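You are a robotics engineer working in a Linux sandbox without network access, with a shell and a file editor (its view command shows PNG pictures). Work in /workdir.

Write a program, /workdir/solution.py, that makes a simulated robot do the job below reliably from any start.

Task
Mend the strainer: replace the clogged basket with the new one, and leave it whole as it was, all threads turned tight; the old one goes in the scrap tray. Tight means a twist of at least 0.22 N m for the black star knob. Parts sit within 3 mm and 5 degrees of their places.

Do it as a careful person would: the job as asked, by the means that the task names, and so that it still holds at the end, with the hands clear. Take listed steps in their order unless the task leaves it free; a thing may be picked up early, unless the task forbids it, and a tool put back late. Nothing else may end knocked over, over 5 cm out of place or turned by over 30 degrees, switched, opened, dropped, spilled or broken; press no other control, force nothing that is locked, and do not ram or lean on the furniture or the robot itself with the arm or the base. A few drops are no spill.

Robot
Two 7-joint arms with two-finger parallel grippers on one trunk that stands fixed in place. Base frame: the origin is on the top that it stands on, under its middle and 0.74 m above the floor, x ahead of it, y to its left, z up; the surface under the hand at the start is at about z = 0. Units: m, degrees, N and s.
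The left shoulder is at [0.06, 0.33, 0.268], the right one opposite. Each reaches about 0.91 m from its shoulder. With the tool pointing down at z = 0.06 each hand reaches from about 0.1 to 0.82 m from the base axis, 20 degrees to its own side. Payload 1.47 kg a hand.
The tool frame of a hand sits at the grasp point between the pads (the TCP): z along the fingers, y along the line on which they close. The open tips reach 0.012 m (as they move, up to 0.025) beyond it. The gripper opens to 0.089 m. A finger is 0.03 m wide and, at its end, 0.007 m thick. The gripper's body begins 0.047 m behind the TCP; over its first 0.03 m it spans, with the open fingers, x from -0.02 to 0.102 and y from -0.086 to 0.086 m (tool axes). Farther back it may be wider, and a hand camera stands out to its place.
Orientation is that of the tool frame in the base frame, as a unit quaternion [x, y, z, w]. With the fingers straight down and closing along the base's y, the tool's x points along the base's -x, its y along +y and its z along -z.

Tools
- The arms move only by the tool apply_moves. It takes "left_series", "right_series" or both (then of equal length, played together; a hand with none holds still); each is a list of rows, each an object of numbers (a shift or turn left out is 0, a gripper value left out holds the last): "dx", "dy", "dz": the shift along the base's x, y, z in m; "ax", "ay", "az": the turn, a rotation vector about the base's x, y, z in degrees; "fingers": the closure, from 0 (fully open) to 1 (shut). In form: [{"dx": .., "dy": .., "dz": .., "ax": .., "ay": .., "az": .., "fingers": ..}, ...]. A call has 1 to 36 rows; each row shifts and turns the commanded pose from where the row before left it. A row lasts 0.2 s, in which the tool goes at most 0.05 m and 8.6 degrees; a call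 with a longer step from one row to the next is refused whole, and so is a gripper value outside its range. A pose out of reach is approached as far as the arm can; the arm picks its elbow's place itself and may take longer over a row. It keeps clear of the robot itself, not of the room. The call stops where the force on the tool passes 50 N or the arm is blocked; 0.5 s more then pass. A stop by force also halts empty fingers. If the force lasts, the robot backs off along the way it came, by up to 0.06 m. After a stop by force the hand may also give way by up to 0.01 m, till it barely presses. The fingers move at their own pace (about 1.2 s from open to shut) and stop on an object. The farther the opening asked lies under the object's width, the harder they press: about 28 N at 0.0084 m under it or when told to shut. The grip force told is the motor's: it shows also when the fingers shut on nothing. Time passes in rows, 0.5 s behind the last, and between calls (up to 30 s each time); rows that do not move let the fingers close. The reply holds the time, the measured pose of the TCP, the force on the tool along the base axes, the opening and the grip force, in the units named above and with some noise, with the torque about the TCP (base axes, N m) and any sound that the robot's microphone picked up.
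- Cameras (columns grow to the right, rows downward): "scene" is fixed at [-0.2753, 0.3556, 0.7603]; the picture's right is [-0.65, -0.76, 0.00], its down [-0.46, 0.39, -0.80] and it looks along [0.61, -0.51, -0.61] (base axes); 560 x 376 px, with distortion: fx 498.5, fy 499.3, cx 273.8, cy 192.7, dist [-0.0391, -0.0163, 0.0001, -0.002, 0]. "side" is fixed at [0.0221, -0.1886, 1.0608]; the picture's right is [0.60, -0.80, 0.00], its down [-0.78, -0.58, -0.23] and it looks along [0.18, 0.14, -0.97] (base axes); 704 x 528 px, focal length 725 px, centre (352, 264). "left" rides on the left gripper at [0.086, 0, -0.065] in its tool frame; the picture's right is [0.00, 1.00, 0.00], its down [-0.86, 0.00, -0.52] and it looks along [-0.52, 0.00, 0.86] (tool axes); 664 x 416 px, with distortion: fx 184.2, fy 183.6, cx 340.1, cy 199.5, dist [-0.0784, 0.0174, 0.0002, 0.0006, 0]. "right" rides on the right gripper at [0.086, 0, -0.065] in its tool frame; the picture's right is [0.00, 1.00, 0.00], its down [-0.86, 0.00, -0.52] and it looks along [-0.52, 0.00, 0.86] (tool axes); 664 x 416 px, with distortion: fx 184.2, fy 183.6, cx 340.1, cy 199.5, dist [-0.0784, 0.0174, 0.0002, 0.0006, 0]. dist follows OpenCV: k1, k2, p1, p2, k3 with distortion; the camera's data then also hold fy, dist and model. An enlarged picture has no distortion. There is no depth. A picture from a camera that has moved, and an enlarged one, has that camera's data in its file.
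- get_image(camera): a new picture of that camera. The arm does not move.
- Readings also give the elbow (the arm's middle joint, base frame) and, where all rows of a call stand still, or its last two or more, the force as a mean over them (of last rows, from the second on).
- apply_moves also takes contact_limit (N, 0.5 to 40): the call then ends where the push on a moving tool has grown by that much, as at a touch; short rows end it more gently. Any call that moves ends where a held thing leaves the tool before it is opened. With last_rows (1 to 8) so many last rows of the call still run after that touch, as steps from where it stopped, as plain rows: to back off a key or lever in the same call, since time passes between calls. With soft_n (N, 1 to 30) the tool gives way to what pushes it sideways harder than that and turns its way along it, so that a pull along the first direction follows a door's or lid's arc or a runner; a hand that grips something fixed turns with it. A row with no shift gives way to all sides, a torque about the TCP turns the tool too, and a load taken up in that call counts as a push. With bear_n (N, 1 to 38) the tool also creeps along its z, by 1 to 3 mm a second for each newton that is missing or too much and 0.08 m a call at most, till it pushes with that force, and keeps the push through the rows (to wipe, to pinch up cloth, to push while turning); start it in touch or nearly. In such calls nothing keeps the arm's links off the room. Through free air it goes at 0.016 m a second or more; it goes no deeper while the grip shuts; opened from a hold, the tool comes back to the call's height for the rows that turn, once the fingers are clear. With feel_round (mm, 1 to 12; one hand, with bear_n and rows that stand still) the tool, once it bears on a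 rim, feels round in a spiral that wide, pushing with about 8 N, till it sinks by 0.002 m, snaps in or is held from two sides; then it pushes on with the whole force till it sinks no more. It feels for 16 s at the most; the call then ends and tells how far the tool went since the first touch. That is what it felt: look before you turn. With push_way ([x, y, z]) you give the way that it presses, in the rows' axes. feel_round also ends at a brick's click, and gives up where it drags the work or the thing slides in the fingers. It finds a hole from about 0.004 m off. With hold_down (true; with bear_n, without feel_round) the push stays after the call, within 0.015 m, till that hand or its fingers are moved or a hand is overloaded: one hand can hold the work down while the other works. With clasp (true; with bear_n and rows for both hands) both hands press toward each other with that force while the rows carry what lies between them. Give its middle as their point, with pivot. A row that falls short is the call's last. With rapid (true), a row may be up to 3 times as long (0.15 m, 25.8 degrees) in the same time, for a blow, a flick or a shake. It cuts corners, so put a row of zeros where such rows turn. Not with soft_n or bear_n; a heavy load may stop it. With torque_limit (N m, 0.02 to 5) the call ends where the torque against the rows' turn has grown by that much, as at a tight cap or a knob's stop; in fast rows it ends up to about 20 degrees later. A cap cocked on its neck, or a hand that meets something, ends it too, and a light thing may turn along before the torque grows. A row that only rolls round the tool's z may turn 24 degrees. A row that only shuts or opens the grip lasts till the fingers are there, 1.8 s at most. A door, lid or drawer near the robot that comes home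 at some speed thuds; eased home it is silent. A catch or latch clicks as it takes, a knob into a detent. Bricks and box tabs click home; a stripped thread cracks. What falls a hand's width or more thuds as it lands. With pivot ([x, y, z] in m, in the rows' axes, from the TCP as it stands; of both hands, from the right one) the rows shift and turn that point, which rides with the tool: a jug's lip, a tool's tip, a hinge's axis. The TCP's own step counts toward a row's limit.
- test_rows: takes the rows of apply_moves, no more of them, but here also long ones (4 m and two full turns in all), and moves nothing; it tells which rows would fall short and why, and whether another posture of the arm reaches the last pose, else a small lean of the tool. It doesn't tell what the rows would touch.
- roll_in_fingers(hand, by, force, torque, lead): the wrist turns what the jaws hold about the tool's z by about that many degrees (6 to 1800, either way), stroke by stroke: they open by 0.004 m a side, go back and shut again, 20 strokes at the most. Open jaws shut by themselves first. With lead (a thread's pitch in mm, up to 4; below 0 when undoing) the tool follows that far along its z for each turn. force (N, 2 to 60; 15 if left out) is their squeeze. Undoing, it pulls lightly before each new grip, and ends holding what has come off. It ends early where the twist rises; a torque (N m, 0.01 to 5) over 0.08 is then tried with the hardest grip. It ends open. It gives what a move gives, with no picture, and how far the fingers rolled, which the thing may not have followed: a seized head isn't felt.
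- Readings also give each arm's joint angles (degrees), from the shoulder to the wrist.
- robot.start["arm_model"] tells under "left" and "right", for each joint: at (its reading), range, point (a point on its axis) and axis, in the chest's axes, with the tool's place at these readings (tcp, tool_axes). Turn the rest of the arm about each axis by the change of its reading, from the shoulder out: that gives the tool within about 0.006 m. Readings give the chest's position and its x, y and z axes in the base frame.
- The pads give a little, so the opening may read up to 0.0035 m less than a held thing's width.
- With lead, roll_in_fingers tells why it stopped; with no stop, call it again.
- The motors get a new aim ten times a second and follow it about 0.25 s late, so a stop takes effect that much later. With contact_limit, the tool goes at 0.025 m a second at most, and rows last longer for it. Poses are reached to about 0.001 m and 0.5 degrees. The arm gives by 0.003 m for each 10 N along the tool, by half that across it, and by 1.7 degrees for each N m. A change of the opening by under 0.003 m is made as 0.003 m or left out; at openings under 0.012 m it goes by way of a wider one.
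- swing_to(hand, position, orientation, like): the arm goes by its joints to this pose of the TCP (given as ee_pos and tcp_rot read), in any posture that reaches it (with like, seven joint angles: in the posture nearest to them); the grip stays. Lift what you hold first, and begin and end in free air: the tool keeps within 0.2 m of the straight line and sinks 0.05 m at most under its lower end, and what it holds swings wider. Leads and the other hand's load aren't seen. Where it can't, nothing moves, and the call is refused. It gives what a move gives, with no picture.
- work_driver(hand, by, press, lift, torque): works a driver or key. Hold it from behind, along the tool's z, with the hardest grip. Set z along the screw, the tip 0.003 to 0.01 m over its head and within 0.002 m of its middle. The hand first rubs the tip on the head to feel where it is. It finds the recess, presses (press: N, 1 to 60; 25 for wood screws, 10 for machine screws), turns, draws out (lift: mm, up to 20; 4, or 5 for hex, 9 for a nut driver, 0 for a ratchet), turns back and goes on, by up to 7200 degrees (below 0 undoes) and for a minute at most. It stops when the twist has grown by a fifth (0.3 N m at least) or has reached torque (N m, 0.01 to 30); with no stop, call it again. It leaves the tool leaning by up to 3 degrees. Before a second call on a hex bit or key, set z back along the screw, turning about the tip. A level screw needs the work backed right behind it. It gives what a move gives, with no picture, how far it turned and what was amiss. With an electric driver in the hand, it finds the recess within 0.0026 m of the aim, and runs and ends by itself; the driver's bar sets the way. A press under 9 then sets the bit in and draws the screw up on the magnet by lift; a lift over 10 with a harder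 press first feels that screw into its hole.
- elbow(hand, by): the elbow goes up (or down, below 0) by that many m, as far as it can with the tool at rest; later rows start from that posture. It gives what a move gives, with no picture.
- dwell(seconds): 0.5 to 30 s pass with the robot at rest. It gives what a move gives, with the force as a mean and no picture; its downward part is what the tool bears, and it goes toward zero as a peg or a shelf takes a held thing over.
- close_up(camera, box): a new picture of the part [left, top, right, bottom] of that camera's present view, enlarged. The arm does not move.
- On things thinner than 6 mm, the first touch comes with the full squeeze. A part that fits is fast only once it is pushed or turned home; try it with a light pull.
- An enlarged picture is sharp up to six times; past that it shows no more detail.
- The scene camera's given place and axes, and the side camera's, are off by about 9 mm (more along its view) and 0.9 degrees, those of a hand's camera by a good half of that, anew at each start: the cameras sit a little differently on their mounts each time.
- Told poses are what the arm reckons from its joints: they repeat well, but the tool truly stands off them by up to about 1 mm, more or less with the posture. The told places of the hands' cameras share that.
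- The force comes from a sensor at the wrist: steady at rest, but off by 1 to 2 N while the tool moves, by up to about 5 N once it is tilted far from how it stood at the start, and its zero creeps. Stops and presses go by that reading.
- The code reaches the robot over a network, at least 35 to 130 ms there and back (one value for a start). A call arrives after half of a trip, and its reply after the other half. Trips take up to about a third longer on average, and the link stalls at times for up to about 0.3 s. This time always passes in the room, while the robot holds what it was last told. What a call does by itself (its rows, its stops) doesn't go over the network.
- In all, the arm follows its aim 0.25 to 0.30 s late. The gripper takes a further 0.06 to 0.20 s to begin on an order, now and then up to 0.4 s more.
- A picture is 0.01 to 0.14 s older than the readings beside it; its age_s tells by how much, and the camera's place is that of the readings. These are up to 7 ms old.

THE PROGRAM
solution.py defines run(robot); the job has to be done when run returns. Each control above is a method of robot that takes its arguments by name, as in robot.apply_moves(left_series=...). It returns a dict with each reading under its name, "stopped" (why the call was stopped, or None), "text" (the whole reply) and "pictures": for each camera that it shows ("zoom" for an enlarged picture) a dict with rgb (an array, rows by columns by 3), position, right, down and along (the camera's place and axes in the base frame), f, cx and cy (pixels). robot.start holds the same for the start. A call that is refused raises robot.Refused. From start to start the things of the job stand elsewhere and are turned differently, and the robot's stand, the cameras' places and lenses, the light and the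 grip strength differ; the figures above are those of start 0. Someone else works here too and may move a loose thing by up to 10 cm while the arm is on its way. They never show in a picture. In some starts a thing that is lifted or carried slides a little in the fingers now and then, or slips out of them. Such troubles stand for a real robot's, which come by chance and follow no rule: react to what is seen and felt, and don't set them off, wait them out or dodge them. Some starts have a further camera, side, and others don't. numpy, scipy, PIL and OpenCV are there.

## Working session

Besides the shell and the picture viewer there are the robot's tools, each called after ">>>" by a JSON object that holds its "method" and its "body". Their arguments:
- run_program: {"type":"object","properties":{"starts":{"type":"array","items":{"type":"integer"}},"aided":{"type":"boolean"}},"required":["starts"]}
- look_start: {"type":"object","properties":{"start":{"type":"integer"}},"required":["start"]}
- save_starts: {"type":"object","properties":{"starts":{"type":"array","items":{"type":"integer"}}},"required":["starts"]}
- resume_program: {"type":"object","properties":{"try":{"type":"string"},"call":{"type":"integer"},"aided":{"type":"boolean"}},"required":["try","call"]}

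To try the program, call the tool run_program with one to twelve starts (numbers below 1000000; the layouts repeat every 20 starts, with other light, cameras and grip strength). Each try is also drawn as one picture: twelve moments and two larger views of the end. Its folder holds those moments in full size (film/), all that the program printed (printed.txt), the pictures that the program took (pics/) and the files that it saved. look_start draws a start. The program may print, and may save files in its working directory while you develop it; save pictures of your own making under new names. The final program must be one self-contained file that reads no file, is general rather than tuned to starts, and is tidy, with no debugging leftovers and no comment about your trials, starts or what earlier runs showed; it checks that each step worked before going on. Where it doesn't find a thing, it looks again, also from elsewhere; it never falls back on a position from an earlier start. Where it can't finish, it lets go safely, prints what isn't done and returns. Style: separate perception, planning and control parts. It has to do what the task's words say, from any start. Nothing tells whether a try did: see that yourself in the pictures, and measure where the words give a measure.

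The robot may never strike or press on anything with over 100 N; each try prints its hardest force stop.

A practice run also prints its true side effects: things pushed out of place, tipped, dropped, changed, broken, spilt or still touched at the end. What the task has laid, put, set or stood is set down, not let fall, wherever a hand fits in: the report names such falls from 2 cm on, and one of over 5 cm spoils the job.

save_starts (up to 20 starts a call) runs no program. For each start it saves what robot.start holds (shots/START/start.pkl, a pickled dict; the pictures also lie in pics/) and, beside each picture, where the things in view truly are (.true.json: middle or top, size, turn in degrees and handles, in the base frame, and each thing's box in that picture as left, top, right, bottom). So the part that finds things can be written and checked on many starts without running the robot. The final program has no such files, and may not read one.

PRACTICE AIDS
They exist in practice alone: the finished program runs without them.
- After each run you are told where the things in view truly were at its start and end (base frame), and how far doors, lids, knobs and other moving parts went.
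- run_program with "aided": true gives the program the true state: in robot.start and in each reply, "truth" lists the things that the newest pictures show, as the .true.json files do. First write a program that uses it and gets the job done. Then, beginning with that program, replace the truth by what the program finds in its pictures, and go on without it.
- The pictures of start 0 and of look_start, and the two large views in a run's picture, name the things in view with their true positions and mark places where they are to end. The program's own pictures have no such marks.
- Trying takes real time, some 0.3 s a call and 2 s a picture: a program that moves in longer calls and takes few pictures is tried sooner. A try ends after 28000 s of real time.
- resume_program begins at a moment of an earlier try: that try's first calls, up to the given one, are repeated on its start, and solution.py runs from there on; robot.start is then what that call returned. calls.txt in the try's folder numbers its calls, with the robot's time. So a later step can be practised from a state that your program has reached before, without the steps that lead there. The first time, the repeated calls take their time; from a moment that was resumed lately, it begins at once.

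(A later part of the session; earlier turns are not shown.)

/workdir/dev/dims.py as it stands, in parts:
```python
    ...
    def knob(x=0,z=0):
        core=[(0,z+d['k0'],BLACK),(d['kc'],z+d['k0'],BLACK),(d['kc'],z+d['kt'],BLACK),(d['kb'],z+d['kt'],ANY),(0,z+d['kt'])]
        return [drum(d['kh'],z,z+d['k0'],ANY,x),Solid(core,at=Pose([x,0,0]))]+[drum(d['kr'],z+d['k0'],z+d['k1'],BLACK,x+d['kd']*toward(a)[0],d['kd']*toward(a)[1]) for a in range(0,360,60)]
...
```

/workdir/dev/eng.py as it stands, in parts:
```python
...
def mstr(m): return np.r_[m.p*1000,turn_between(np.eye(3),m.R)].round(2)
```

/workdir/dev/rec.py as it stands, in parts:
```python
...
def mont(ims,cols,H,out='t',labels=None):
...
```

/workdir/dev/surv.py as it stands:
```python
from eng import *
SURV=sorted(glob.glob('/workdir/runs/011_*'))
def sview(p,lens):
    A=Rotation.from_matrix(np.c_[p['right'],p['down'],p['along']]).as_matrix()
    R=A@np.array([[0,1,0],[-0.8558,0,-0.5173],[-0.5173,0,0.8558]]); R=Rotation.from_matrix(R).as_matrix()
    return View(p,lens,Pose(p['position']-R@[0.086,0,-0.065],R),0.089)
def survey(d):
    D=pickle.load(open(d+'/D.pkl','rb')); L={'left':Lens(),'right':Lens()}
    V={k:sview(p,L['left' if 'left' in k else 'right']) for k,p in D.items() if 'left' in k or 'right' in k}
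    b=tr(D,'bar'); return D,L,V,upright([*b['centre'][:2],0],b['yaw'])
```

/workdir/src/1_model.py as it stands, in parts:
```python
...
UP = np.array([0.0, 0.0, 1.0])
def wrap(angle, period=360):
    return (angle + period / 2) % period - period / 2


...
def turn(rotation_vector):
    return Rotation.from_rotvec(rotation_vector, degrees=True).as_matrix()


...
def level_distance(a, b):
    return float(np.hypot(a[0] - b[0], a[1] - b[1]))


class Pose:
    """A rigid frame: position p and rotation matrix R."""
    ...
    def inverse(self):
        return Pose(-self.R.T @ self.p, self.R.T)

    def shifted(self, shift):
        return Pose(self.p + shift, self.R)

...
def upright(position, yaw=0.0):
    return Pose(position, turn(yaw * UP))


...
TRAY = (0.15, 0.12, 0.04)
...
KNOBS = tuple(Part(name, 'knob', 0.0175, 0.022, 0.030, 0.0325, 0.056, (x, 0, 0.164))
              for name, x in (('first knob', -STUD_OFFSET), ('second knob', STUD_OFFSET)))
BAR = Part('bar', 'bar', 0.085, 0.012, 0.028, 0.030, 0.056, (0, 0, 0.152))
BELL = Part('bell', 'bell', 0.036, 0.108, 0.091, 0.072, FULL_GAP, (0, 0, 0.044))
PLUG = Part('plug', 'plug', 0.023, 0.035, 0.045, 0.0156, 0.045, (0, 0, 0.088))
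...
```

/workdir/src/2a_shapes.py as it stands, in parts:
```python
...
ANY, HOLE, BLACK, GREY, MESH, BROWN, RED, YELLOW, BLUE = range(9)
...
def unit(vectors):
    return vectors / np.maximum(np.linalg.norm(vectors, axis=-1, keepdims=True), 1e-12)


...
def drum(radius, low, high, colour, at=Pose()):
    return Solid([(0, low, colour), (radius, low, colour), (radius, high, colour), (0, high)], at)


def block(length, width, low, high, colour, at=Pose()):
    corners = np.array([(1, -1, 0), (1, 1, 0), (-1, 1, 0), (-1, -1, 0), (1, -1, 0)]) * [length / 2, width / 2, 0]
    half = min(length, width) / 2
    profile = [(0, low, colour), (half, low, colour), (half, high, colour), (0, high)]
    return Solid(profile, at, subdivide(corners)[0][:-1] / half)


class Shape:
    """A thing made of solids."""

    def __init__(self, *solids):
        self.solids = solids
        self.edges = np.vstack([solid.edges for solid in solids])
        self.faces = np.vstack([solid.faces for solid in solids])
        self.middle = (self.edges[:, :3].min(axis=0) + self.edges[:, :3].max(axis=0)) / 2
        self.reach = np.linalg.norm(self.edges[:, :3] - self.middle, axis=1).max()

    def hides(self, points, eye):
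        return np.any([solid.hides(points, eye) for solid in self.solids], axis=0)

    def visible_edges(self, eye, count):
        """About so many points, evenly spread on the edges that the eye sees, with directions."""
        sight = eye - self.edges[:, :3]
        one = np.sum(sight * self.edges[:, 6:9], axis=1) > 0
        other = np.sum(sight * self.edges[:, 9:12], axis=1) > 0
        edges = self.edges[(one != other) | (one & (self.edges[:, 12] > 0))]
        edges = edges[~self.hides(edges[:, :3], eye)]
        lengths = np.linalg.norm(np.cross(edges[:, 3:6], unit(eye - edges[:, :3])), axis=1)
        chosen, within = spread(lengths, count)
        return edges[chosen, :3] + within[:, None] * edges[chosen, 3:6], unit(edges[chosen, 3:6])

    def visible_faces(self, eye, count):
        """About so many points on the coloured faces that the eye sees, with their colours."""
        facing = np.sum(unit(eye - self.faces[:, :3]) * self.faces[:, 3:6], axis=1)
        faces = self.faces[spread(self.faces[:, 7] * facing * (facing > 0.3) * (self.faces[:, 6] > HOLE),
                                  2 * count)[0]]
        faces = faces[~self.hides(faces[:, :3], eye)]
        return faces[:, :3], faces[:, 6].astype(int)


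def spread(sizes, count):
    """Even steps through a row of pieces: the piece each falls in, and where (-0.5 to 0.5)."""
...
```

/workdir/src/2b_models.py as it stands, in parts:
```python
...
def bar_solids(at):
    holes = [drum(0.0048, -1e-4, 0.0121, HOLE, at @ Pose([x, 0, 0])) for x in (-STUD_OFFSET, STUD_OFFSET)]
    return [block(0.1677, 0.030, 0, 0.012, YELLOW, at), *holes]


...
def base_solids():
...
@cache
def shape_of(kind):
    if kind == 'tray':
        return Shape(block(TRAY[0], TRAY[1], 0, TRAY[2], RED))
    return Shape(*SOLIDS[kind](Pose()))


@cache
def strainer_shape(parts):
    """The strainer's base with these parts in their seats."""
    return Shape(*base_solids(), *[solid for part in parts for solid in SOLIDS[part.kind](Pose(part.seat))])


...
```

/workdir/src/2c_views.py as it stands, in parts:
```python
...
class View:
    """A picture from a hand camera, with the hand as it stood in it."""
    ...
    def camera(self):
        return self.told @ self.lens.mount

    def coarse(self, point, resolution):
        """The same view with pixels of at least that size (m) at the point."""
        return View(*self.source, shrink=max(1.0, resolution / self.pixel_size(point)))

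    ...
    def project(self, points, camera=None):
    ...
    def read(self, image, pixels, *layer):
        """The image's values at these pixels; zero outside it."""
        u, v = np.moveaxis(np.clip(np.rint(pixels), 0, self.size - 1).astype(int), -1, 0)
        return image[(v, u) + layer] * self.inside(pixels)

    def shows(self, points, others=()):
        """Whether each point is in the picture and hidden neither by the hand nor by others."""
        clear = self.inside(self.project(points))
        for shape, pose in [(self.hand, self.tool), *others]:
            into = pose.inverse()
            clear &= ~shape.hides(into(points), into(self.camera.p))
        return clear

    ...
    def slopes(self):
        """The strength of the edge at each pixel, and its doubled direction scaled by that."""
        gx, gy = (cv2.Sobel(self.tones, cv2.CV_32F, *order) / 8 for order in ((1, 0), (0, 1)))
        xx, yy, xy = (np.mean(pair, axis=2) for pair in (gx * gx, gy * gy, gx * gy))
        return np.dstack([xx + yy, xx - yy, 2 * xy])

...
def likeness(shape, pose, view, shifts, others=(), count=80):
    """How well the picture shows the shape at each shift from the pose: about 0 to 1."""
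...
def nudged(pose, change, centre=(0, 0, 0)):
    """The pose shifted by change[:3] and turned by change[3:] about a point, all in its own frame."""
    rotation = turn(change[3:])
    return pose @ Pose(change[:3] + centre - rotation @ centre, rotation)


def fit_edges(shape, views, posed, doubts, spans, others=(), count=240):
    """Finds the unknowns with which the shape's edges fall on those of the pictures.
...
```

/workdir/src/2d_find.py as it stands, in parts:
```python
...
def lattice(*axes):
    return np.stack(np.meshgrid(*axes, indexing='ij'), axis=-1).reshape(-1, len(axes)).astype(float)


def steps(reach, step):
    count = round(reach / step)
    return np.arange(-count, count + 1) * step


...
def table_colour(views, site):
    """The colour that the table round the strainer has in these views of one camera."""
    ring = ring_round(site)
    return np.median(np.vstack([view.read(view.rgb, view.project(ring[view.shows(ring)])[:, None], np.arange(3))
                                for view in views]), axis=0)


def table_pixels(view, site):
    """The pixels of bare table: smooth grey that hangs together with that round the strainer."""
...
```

View /workdir/v/t.png

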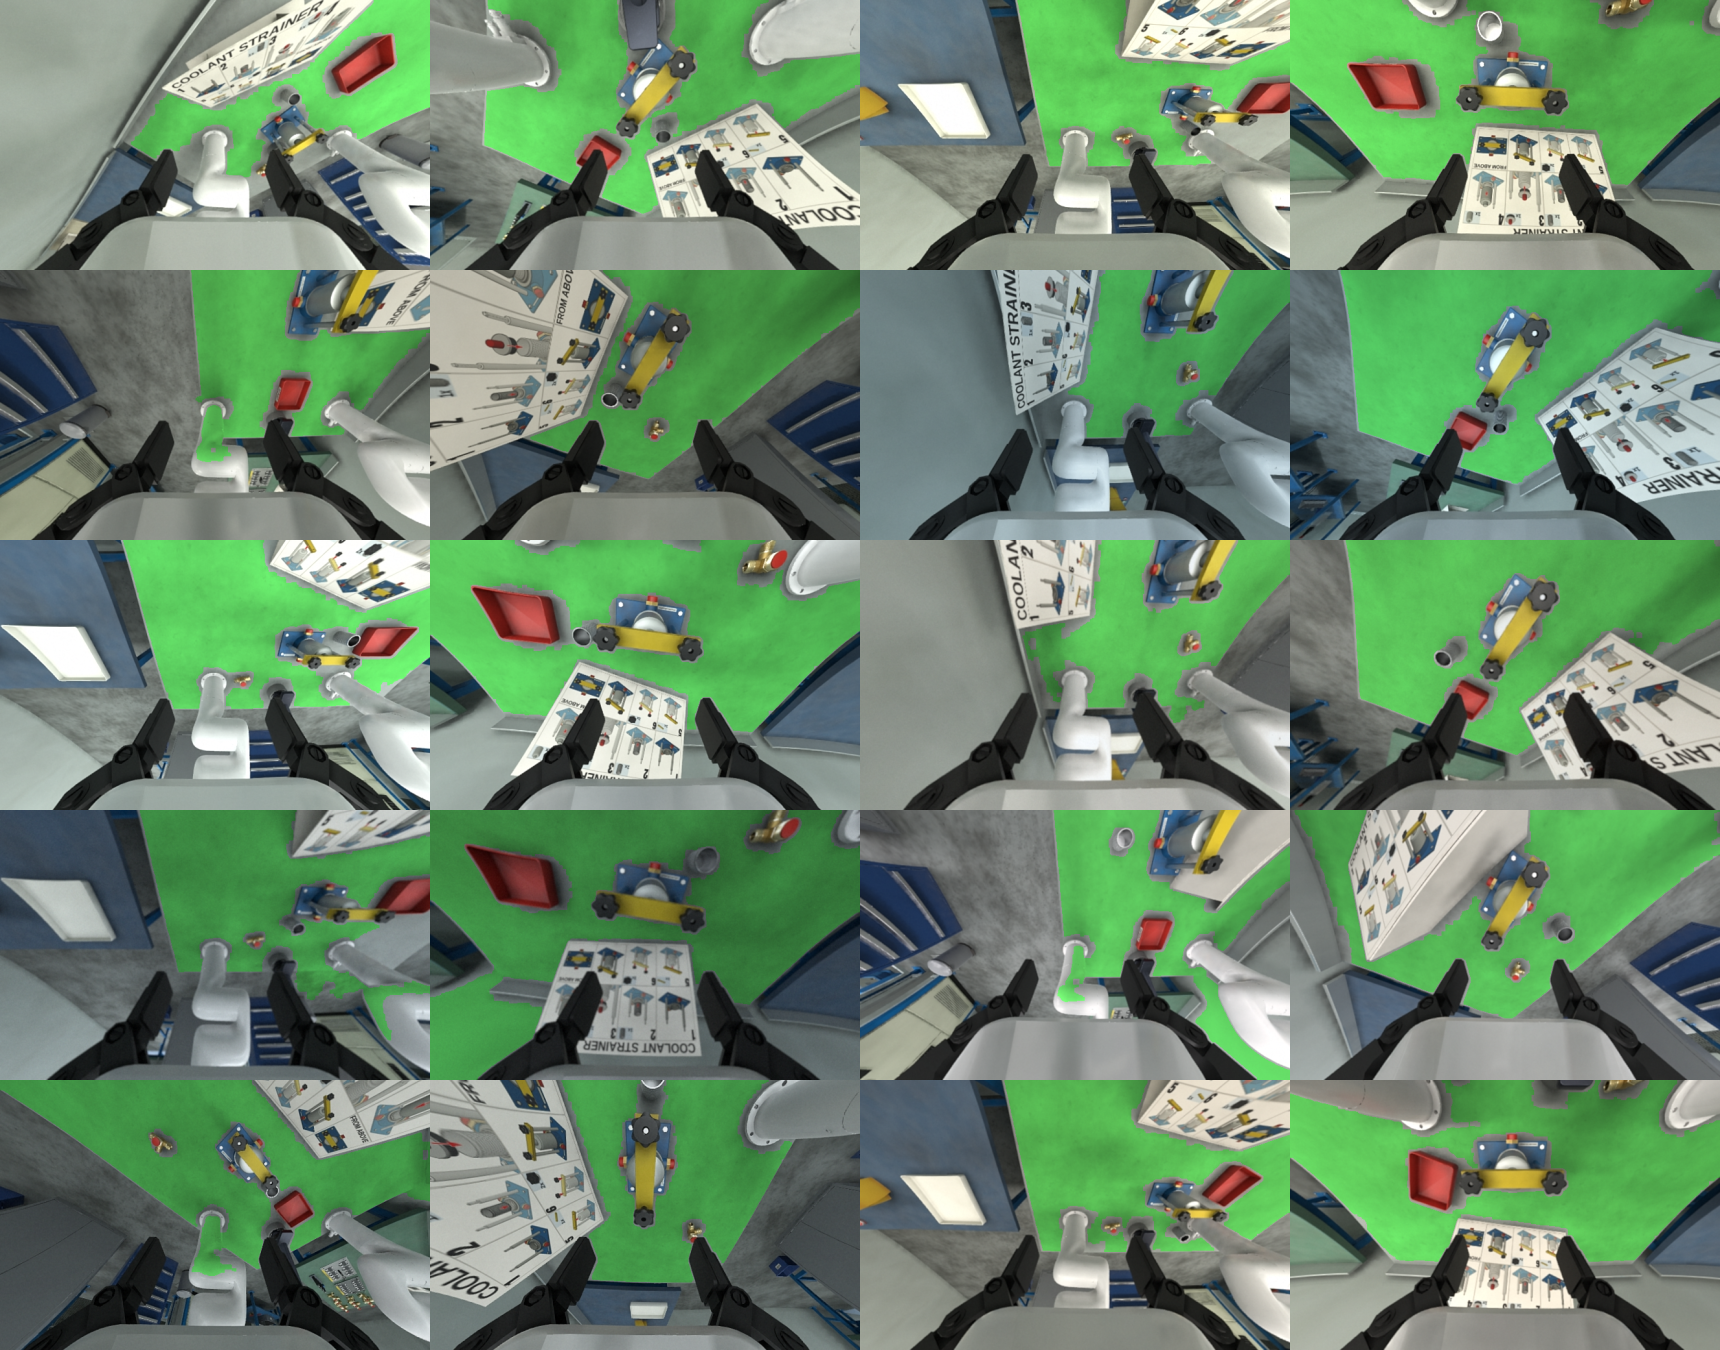

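```bash
cd /workdir/src
cat >> 2d_find.py <<'E'


class Ground:
    """The bare table and an upper bound on the height of whatever else stands about.

    Space through which a camera saw the table is empty; the rest may be occupied.
    """
    CELL = 0.005
    CORNER = np.array([-0.35, -0.85])
    SIZE = (300, 340)
    CEILING = 0.28

    def __init__(self, views, site, known):
        spots = self.CORNER + lattice(*[np.arange(0, n, 2) + 0.5 for n in self.SIZE]) * self.CELL
        levels = np.arange(0, self.CEILING, 0.014)
        points = np.dstack([spots[:, None].repeat(len(levels), 1), levels + np.zeros((len(spots), 1))])
        empty = np.zeros(points.shape[:2], bool)
        for view in views:
            empty |= view.read(table_pixels(view, site), view.project(points))
        heights = ((levels + 0.014) * ~empty).max(axis=1) * ~empty[:, 0:].all(axis=1)
        self.height, self.bare = (np.kron(values.reshape(self.SIZE[0] // 2, -1), np.ones((2, 2)))
                                  for values in (heights, empty[:, 0]))
        covered = ndimage.distance_transform_edt(self.relief(known) == 0) * self.CELL < 0.025
        self.height[covered] = 0
        self.bare = (self.bare > 0) | covered

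    def cells(self, points):
        index = np.floor((np.asarray(points)[..., :2] - self.CORNER) / self.CELL).astype(int)
        return tuple(np.moveaxis(np.clip(index, 0, np.array(self.SIZE) - 1), -1, 0))

    def relief(self, things):
        """The height map of these (shape, pose) pairs alone."""
        relief = np.zeros(self.SIZE)
        for shape, pose in things:
            for solid in shape.solids:
                points = pose(solid.edges[:, :3])
                hull = cv2.convexHull(np.column_stack(self.cells(points)[::-1]).astype(np.int32))
                relief = np.maximum(relief, cv2.fillConvexPoly(np.zeros(self.SIZE), hull, points[:, 2].max()))
        return relief


def resting(shape, rotation):
    """The pose in which the shape, so turned, lies on the table with its middle over the origin."""
    position = -rotation @ shape.middle
    position[2] = -(shape.edges[:, :3] @ rotation[2]).min()
    return Pose(position, rotation)


@cache
def rests(kind, fallen=False):
    """The ways in which a thing stands on the table, or those in which it may lie after a fall."""
    shape = shape_of(kind)
    period = {'knob': 60, 'bar': 180, 'tray': 180}.get(kind, 10)
    poses = []
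    for tilt in FALLEN_TILTS.get(kind, ()) if fallen else (0,):
        for yaw in range(0, period if tilt % 180 == 0 else 360, 10):
            poses.append(resting(shape, turn(yaw * UP) @ turn([0, tilt, 0]) @ turn(30 * UP * (0 < tilt < 180))))
    return poses


def search_resolution(shape):
    return float(np.clip(shape.reach / 18, 0.0012, 0.004))


def best_shift(shape, pose, view, reach, others=(), rise=0.0):
    """The best likeness within reach of the pose, and the pose that has it."""
    step = 1.6 * search_resolution(shape)
    shifts = lattice(steps(reach, step), steps(reach, step), steps(rise, step))
    scores = likeness(shape, pose, view, shifts, others)
    return scores.max(), pose.shifted(shifts[scores.argmax()])


def promising(shape, middles, view):
    """Whether the picture has the shape's chief colour and some edges round each of these points."""
    colours = shape.faces[:, 6].astype(int)
    chief = np.bincount(colours, shape.faces[:, 7] * (colours > HOLE) / (1 + 9 * (colours == GREY))).argmax()
    marked = (view.colours[..., chief] > 0.4) & (view.slopes[..., 0] > (3 * view.grain) ** 2 * (chief in (GREY, MESH)))
    distance = ndimage.distance_transform_edt(~ndimage.binary_opening(marked))
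    depth = view.camera.inverse()(middles)[:, 2]
    near = view.read(distance, view.project(middles)) * depth / view.focal[0] < 0.015 + 0.4 * shape.reach
    return near & view.shows(middles)


def candidates(shape, poses, views, centre, reach, others=()):
    """Where on the table the pictures may show the shape: (likeness, pose), the best first."""
    cells = np.array([centre[0], centre[1], 0]) + lattice(steps(reach, 0.03), steps(reach, 0.03), [0])
    cells = cells[np.linalg.norm(cells[:, :2] - centre[:2], axis=1) < reach + 0.02]
    middles = cells + np.mean([pose(shape.middle) for pose in poses], axis=0)
    views = [view.coarse(view.camera.p * [1, 1, 0] + middles[0, 2] * UP, search_resolution(shape)) for view in views]
    votes = np.array([promising(shape, middles, view) for view in views])
    shown = np.array([view.shows(middles, others) for view in views])
    votes &= shown & (2 * votes.sum(axis=0) >= shown.sum(axis=0))
    nearness = np.array([1 / np.linalg.norm(middles - view.camera.p, axis=1) for view in views]) * votes
    found = [best_shift(shape, pose.shifted(cells[i]), views[nearness[:, i].argmax()], 0.016, others)
             for i in np.flatnonzero(votes.any(axis=0)) for pose in poses]
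    kept = []
    for _, pose in sorted(found, key=lambda item: -item[0])[:200]:
        if len(kept) < 10 and all(level_distance(pose(shape.middle), other(shape.middle)) > 0.02
                                  or abs(pose.tilt - other.tilt) > 10 for other in kept):
            kept.append(pose)
    ranked = []
    for pose in kept:
        scores = [best_shift(shape, pose, view, 0.008, others)[0] for view in views
                  if view.shows(pose(shape.middle)[None], others)[0]]
        ranked.append((sum(scores) / (len(scores) + 0.2), pose))
    return sorted(ranked, key=lambda item: -item[0])


def calibrate(views, site, parts):
    """Sets the mount of the camera that took these views of the strainer, and gives its pose."""
    shape, lens = strainer_shape(parts), views[0].lens
    shifts = lattice(steps(0.02, 0.0025), steps(0.02, 0.0025), steps(0.02, 0.0025))
    seen = [shifts[likeness(shape, site, view.coarse(site(shape.middle), 0.0015), shifts, count=160).argmax()]
            for view in views]
    causes = np.vstack([np.column_stack([np.eye(3)[:, :2], -view.camera.R]) for view in views])
    guess = np.linalg.lstsq(causes, np.concatenate(seen), rcond=0.05)[0]
    site, lens.mount = site.shifted([guess[0], guess[1], 0]), lens.mount @ Pose(guess[2:])

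    def moved(unknowns):
        return site @ upright([unknowns[6], unknowns[7], 0], unknowns[8])

    unknowns = fit_edges(shape, views, lambda values, view: (moved(values), nudged(view.camera, values[:6])),
                         np.array([0.004] * 3 + [0.5] * 3 + [0.004, 0.004, 4]),
                         (0.005, 0.004, 0.003, 0.002, 0.0015, 0.001, 0.001), count=500)
    lens.mount = nudged(lens.mount, unknowns[:6])
    return moved(unknowns)
E
sed -i 's/ \* ~empty\[:, 0:\].all(axis=1)//' 2d_find.py
cat >> 1_model.py <<'E'


ASSEMBLY = (PLUG, BELL, BAR, *KNOBS)
FALLEN_TILTS = {'knob': (55, 90, 180), 'plug': (73, 131, 180), 'bell': (90,), 'old basket': (90, 180),
                'new basket': (90, 180)}
E
cd ../dev; cat > t4.py <<'E'
from surv import *
ims=[]; WH=(BELL,BAR,*KNOBS); S=strainer_shape(WH)
for d in SURV:
    D,L,V,site0=survey(d); t0=time.time(); h='left'
    first=[V[k] for k in('start_left','start_right','home_left','home_right')]
    C=candidates(S,[upright([0,0,0],y) for y in range(0,180,10)],first,np.array([.35,0]),.6); t1=time.time()
    e=lambda p,c:(round(level_distance(p.p,c)*1000))
    print(d[-7:],'site',[(round(float(s),2),e(p,site0.p)) for s,p in C[:3]],round(wrap(C[0][1].yaw-site0.yaw,180)),round(t1-t0,1),end=' ')
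    wide=[V[f'cal_{h}{i}'] for i in range(3)]
    site=calibrate([V[f'calz_{h}{i}'] for i in range(3)],C[0][1],WH); t2=time.time()
    q=np.mean([likeness(S,site,V[f'calz_{h}{i}'],np.zeros((1,3)),count=200)[0] for i in range(3)])
    print('cal',((site.p-site0.p)[:2]*1000).round(1),round(wrap(site.yaw-site0.yaw,180),2),mstr(L[h].mount),round(q,2),round(t2-t1,1))
    for k in L: L[k].table_colour=table_colour([v for v in first+wide if v.lens is L[k]],site)
    views=[View(*v.source) for v in first+wide]; known=[(S,site)]
    for kind,nm in(('tray','tray'),('new basket','new')):
        t=time.time(); C=candidates(shape_of(kind),rests(kind),views,site.p,.55,known); T=[x for x in D['truth'] if nm in x['name']]; c=np.array(T[0].get('centre',T[0].get('top'))) if T else np.zeros(3)
        print('    ',kind,[(round(float(s),2),e(p,c)) for s,p in C[:4]],round(time.time()-t,1),end=''); known.append((shape_of(kind),C[0][1]))
    t=time.time(); G=Ground(views,site,known); print(' ground',round(time.time()-t,1))
    im=cv2.applyColorMap((G.height/.28*255).astype(np.uint8),cv2.COLORMAP_JET)[:,:,::-1].copy(); im[G.height==0]=200; im[G.relief(known)>0]=(0,0,0); ims.append(im[::-1,::-1][30:,30:-30])
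mont(ims,5,340,labels=[d[-7:] for d in SURV])
E
python3 t4.py
```

```text
Still running in the background as job /tmp/bash_jobs.1000/a55acd5a8c64 (pid 2733).
```

View /workdir/v/t.png

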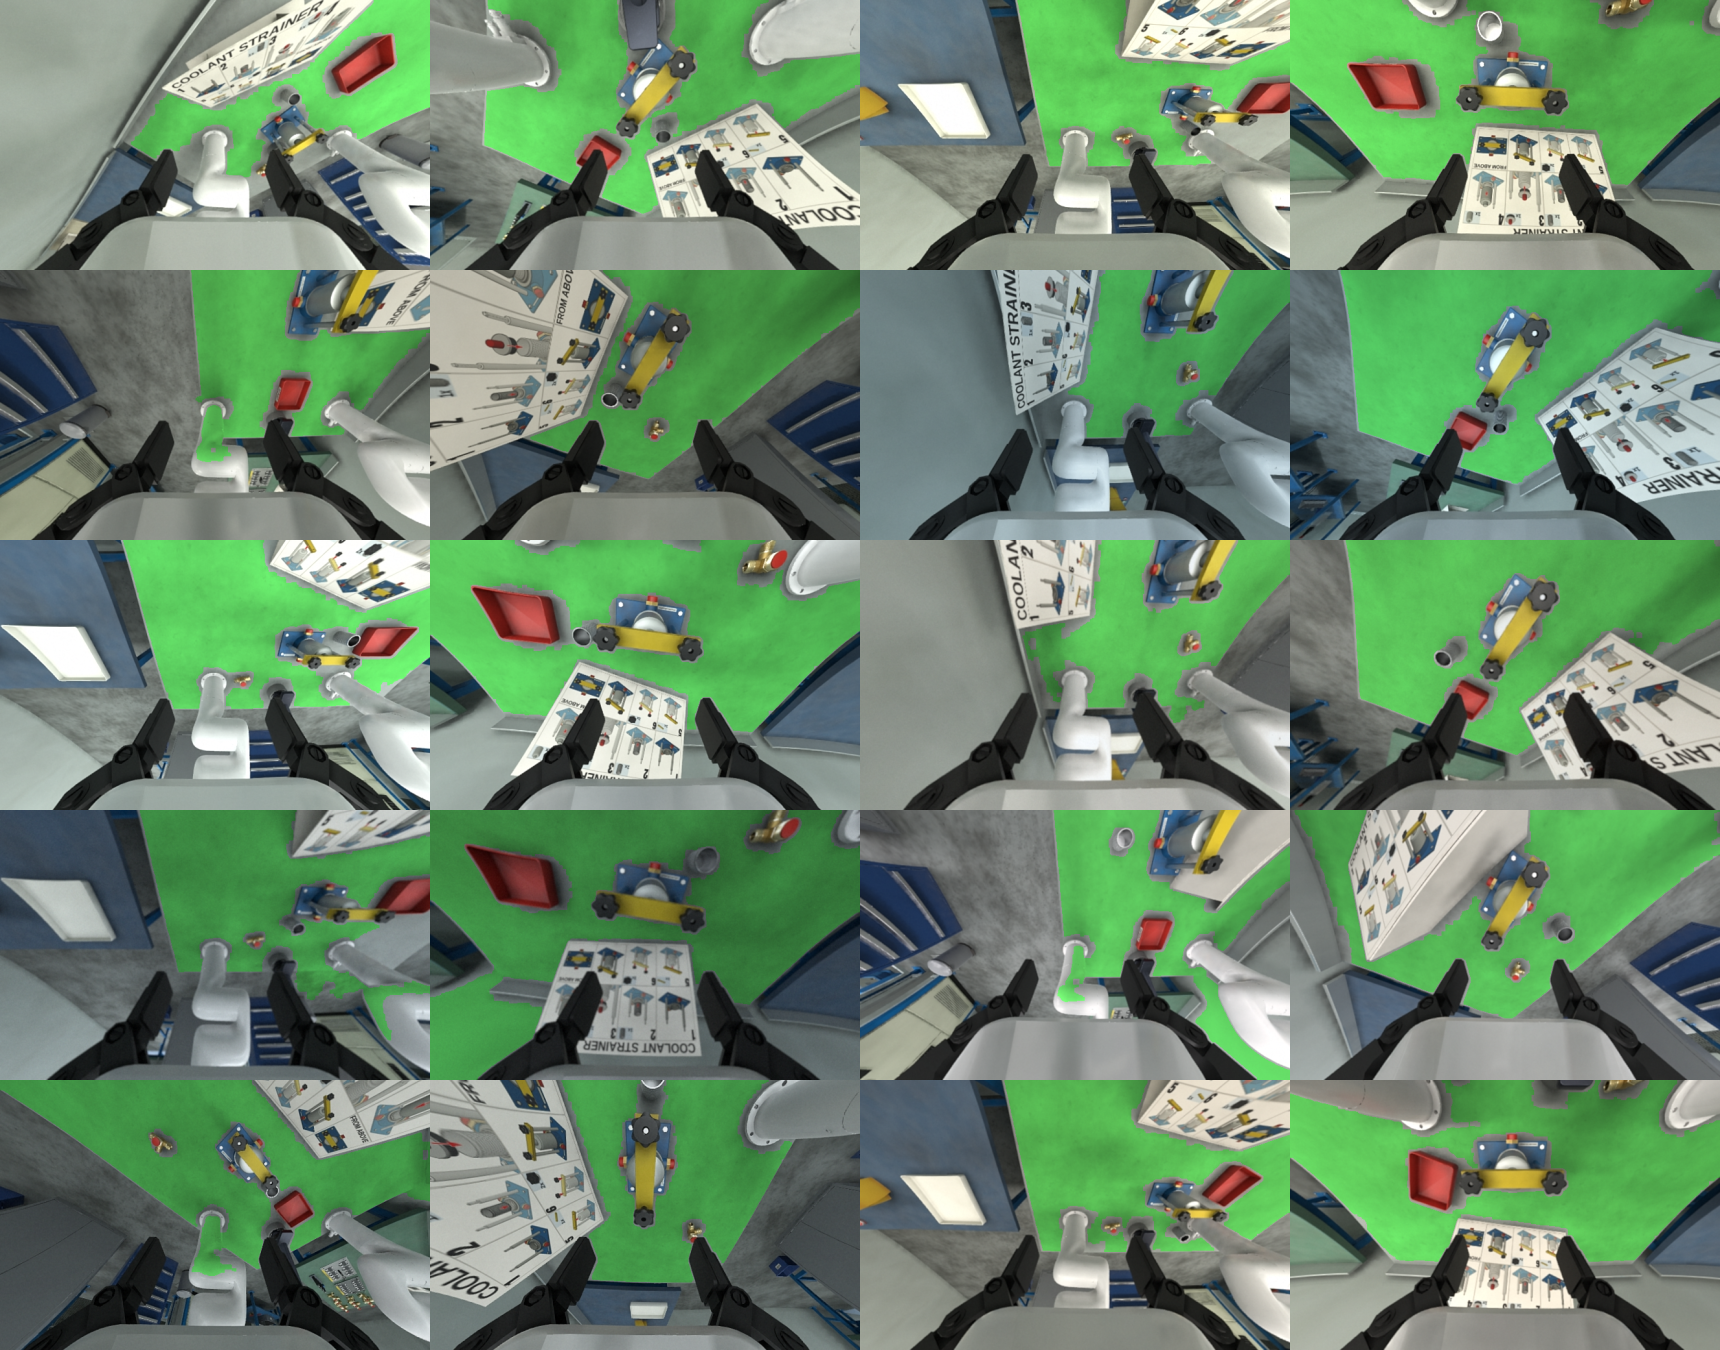

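```bash
kill -- -$(cat /tmp/bash_jobs.1000/a55acd5a8c64/pid); cat /tmp/bash_jobs.1000/a55acd5a8c64/stdout; cd /workdir/src; python3 - <<'E'
s=open('2a_shapes.py').read()
s=s.replace("""        self.middle = (self.edges[:, :3].min(axis=0) + self.edges[:, :3].max(axis=0)) / 2
        self.reach = np.linalg.norm(self.edges[:, :3] - self.middle, axis=1).max()

    def hides(self, points, eye):
        return np.any([solid.hides(points, eye) for solid in self.solids], axis=0)
""","""        self.middle, self.reach = ball_round(self.edges[:, :3])
        self.centres, self.radii = map(np.array, zip(*[ball_round(solid.edges[:, :3]) for solid in solids]))

    def hides(self, points, eye):
        offsets = self.centres - eye
        near = np.sum(offsets ** 2, axis=1) - (unit(points - eye) @ offsets.T) ** 2 < (self.radii + 0.001) ** 2
        hidden = np.zeros(len(points), bool)
        for i in np.flatnonzero(near.any(axis=0)):
            hidden[near[:, i]] |= self.solids[i].hides(points[near[:, i]], eye)
        return hidden
""")
s=s.replace('''class Shape:''','''def ball_round(points):
    middle = (points.min(axis=0) + points.max(axis=0)) / 2
    return middle, np.linalg.norm(points - middle, axis=1).max()


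class Shape:''')
a=s.index("        edges = edges[~self.hides(edges[:, :3], eye)]"); b=s.index("    def visible_faces")
s=s[:a]+'''        chosen, within = spread(np.linalg.norm(edges[:, 3:6], axis=1), 2 * count)
        points = edges[chosen, :3] + within[:, None] * edges[chosen, 3:6]
        seen = np.flatnonzero(~self.hides(points, eye))
        seen = seen[spread(np.ones(len(seen)), min(count, len(seen)))[0]]
        return points[seen], unit(edges[chosen[seen], 3:6])

'''+s[b:]
open('2a_shapes.py','w').write(s)
s=open('2b_models.py').read()
s=s.replace("""        return Shape(block(TRAY[0], TRAY[1], 0, TRAY[2], RED))
""","""        return Shape(block(TRAY[0], TRAY[1], 0, TRAY[2], RED))
    if kind == 'strainer':
        return Shape(base_solids()[0], bar_solids(Pose(BAR.seat))[0], drum(0.036, 0.008, 0.13, ANY),
                     *[drum(0.017, 0.173, 0.186, BLACK, Pose(knob.seat * (1 - UP))) for knob in KNOBS])
""")
open('2b_models.py','w').write(s)
s=open('2d_find.py').read()
s=s.replace("{'knob': 60, 'bar': 180, 'tray': 180}","{'knob': 60, 'bar': 180, 'tray': 180, 'strainer': 180}")
a=s.index("def promising"); b=s.index("def candidates")
s=s[:a]+'''def promising(kind, marks, view):
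    """Whether the picture has the thing's telling colour at each of these points."""
    colour = MARKS[kind][0]
    marked = view.colours[..., colour] > 0.4
    if colour in (GREY, MESH):
        marked &= view.slopes[..., 0] > (3 * view.grain) ** 2
    distance = ndimage.distance_transform_edt(~ndimage.binary_opening(marked, np.ones((2, 2))))
    depth = view.camera.inverse()(marks)[:, 2]
    return view.read(distance, view.project(marks)) * depth / view.focal[0] < MARKS[kind][2]


'''+s[b:]
s=s.replace("def candidates(shape, poses, views, centre, reach, others=()):\n    \"\"\"Where on the table the pictures may show the shape: (likeness, pose), the best first.\"\"\"\n","def candidates(kind, views, centre, reach, others=(), fallen=False):\n    \"\"\"Where on the table the pictures may show the thing: (likeness, pose), the best first.\"\"\"\n    shape, poses = shape_of(kind), rests(kind, fallen)\n")
s=s.replace("middles = cells + np.mean([pose(shape.middle) for pose in poses], axis=0)","middles = cells + UP * np.mean([pose(MARKS[kind][1] * UP)[2] for pose in poses])").replace("promising(shape, middles","promising(kind, middles")
open('2d_find.py','w').write(s)
s=open('2b_models.py').read()
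s=s.replace("\n\n@cache\ndef shape_of","""
# A thing's telling colour, the height at which it shows, and how far off it may be seen in a search.
MARKS = {'knob': (BLACK, 0.015, 0.02), 'bar': (YELLOW, 0.006, 0.012), 'bell': (GREY, 0.09, 0.03),
         'plug': (RED, 0.02, 0.03), 'old basket': (BROWN, 0.04, 0.02), 'new basket': (MESH, 0.06, 0.025),
         'tray': (RED, 0.02, 0.002), 'strainer': (YELLOW, 0.164, 0.012)}


@cache
def shape_of""")
open('2b_models.py','w').write(s)
s=open('../dev/t4.py').read()
s=s.replace("candidates(S,[upright([0,0,0],y) for y in range(0,180,10)],first","candidates('strainer',first").replace("candidates(shape_of(kind),rests(kind),views","candidates(kind,views").replace("for d in SURV:\n","for d in SURV[:int(sys.argv[1])]:\n")
open('../dev/t4.py','w').write(s)
E
cd ../dev; export OMP_NUM_THREADS=1; timeout 200 python3 -u -m cProfile -s tottime t4.py 2 | head -24 | cut -c1-200
```

```text
_start0 site [(0.28, 5), (0.1, 28), (0.09, 29)] -5 0.6 cal [ 3.2 -1.2] -2.02 [-1.23  4.64 -8.11  0.17 -0.07 -0.01] 0.4 0.7
     tray [(0.61, 10), (0.39, 37), (0.37, 18), (0.35, 32)] 1.3     new basket [(0.24, 368), (0.22, 356), (0.21, 297), (0.21, 248)] 3.0 ground 0.8
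_start1 site [(0.28, 6), (0.21, 17), (0.18, 18)] 0 0.6 cal [-0.7  0.2] 0.29 [-2.73  1.1   1.37  0.05 -0.1  -0.07] 0.66 0.6
     tray [(0.75, 5), (0.59, 28), (0.36, 38), (0.35, 19)] 1.2     new basket [(0.52, 1), (0.22, 408), (0.21, 525), (0.21, 634)] 2.9 ground 0.7
         3998902 function calls (3982516 primitive calls) in 13.382 seconds

   Ordered by: internal time

   ncalls  tottime  percall  cumtime  percall filename:lineno(function)
   198265    3.047    0.000    3.047    0.000 {method 'reduce' of 'numpy.ufunc' objects}
    24812    1.665    0.000    2.498    0.000 <string>:396(project)
    25435    0.701    0.000    1.027    0.000 <string>:201(hides)
    99036    0.676    0.000    0.689    0.000 <string>:66(__call__)
    27316    0.609    0.000    2.279    0.000 <string>:238(hides)
     3858    0.504    0.000    9.093    0.002 <string>:478(likeness)
    11386    0.476    0.000    2.479    0.000 <string>:410(read)
    19568    0.436    0.000    1.436    0.000 <string>:407(inside)
    16672    0.428    0.000    0.429    0.000 _methods.py:98(_clip)
     3900    0.224    0.000    1.284    0.000 <string>:246(visible_edges)
    55120    0.197    0.000    0.245    0.000 <string>:63(__matmul__)
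    43303    0.178    0.000    0.411    0.000 _linalg.py:2623(norm)
    28668    0.177    0.000    0.199    0.000 shape_base.py:380(stack)
     3858    0.168    0.000    0.905    0.000 <string>:258(visible_faces)
    39032    0.165    0.000    0.531    0.000 <string>:171(unit)
```

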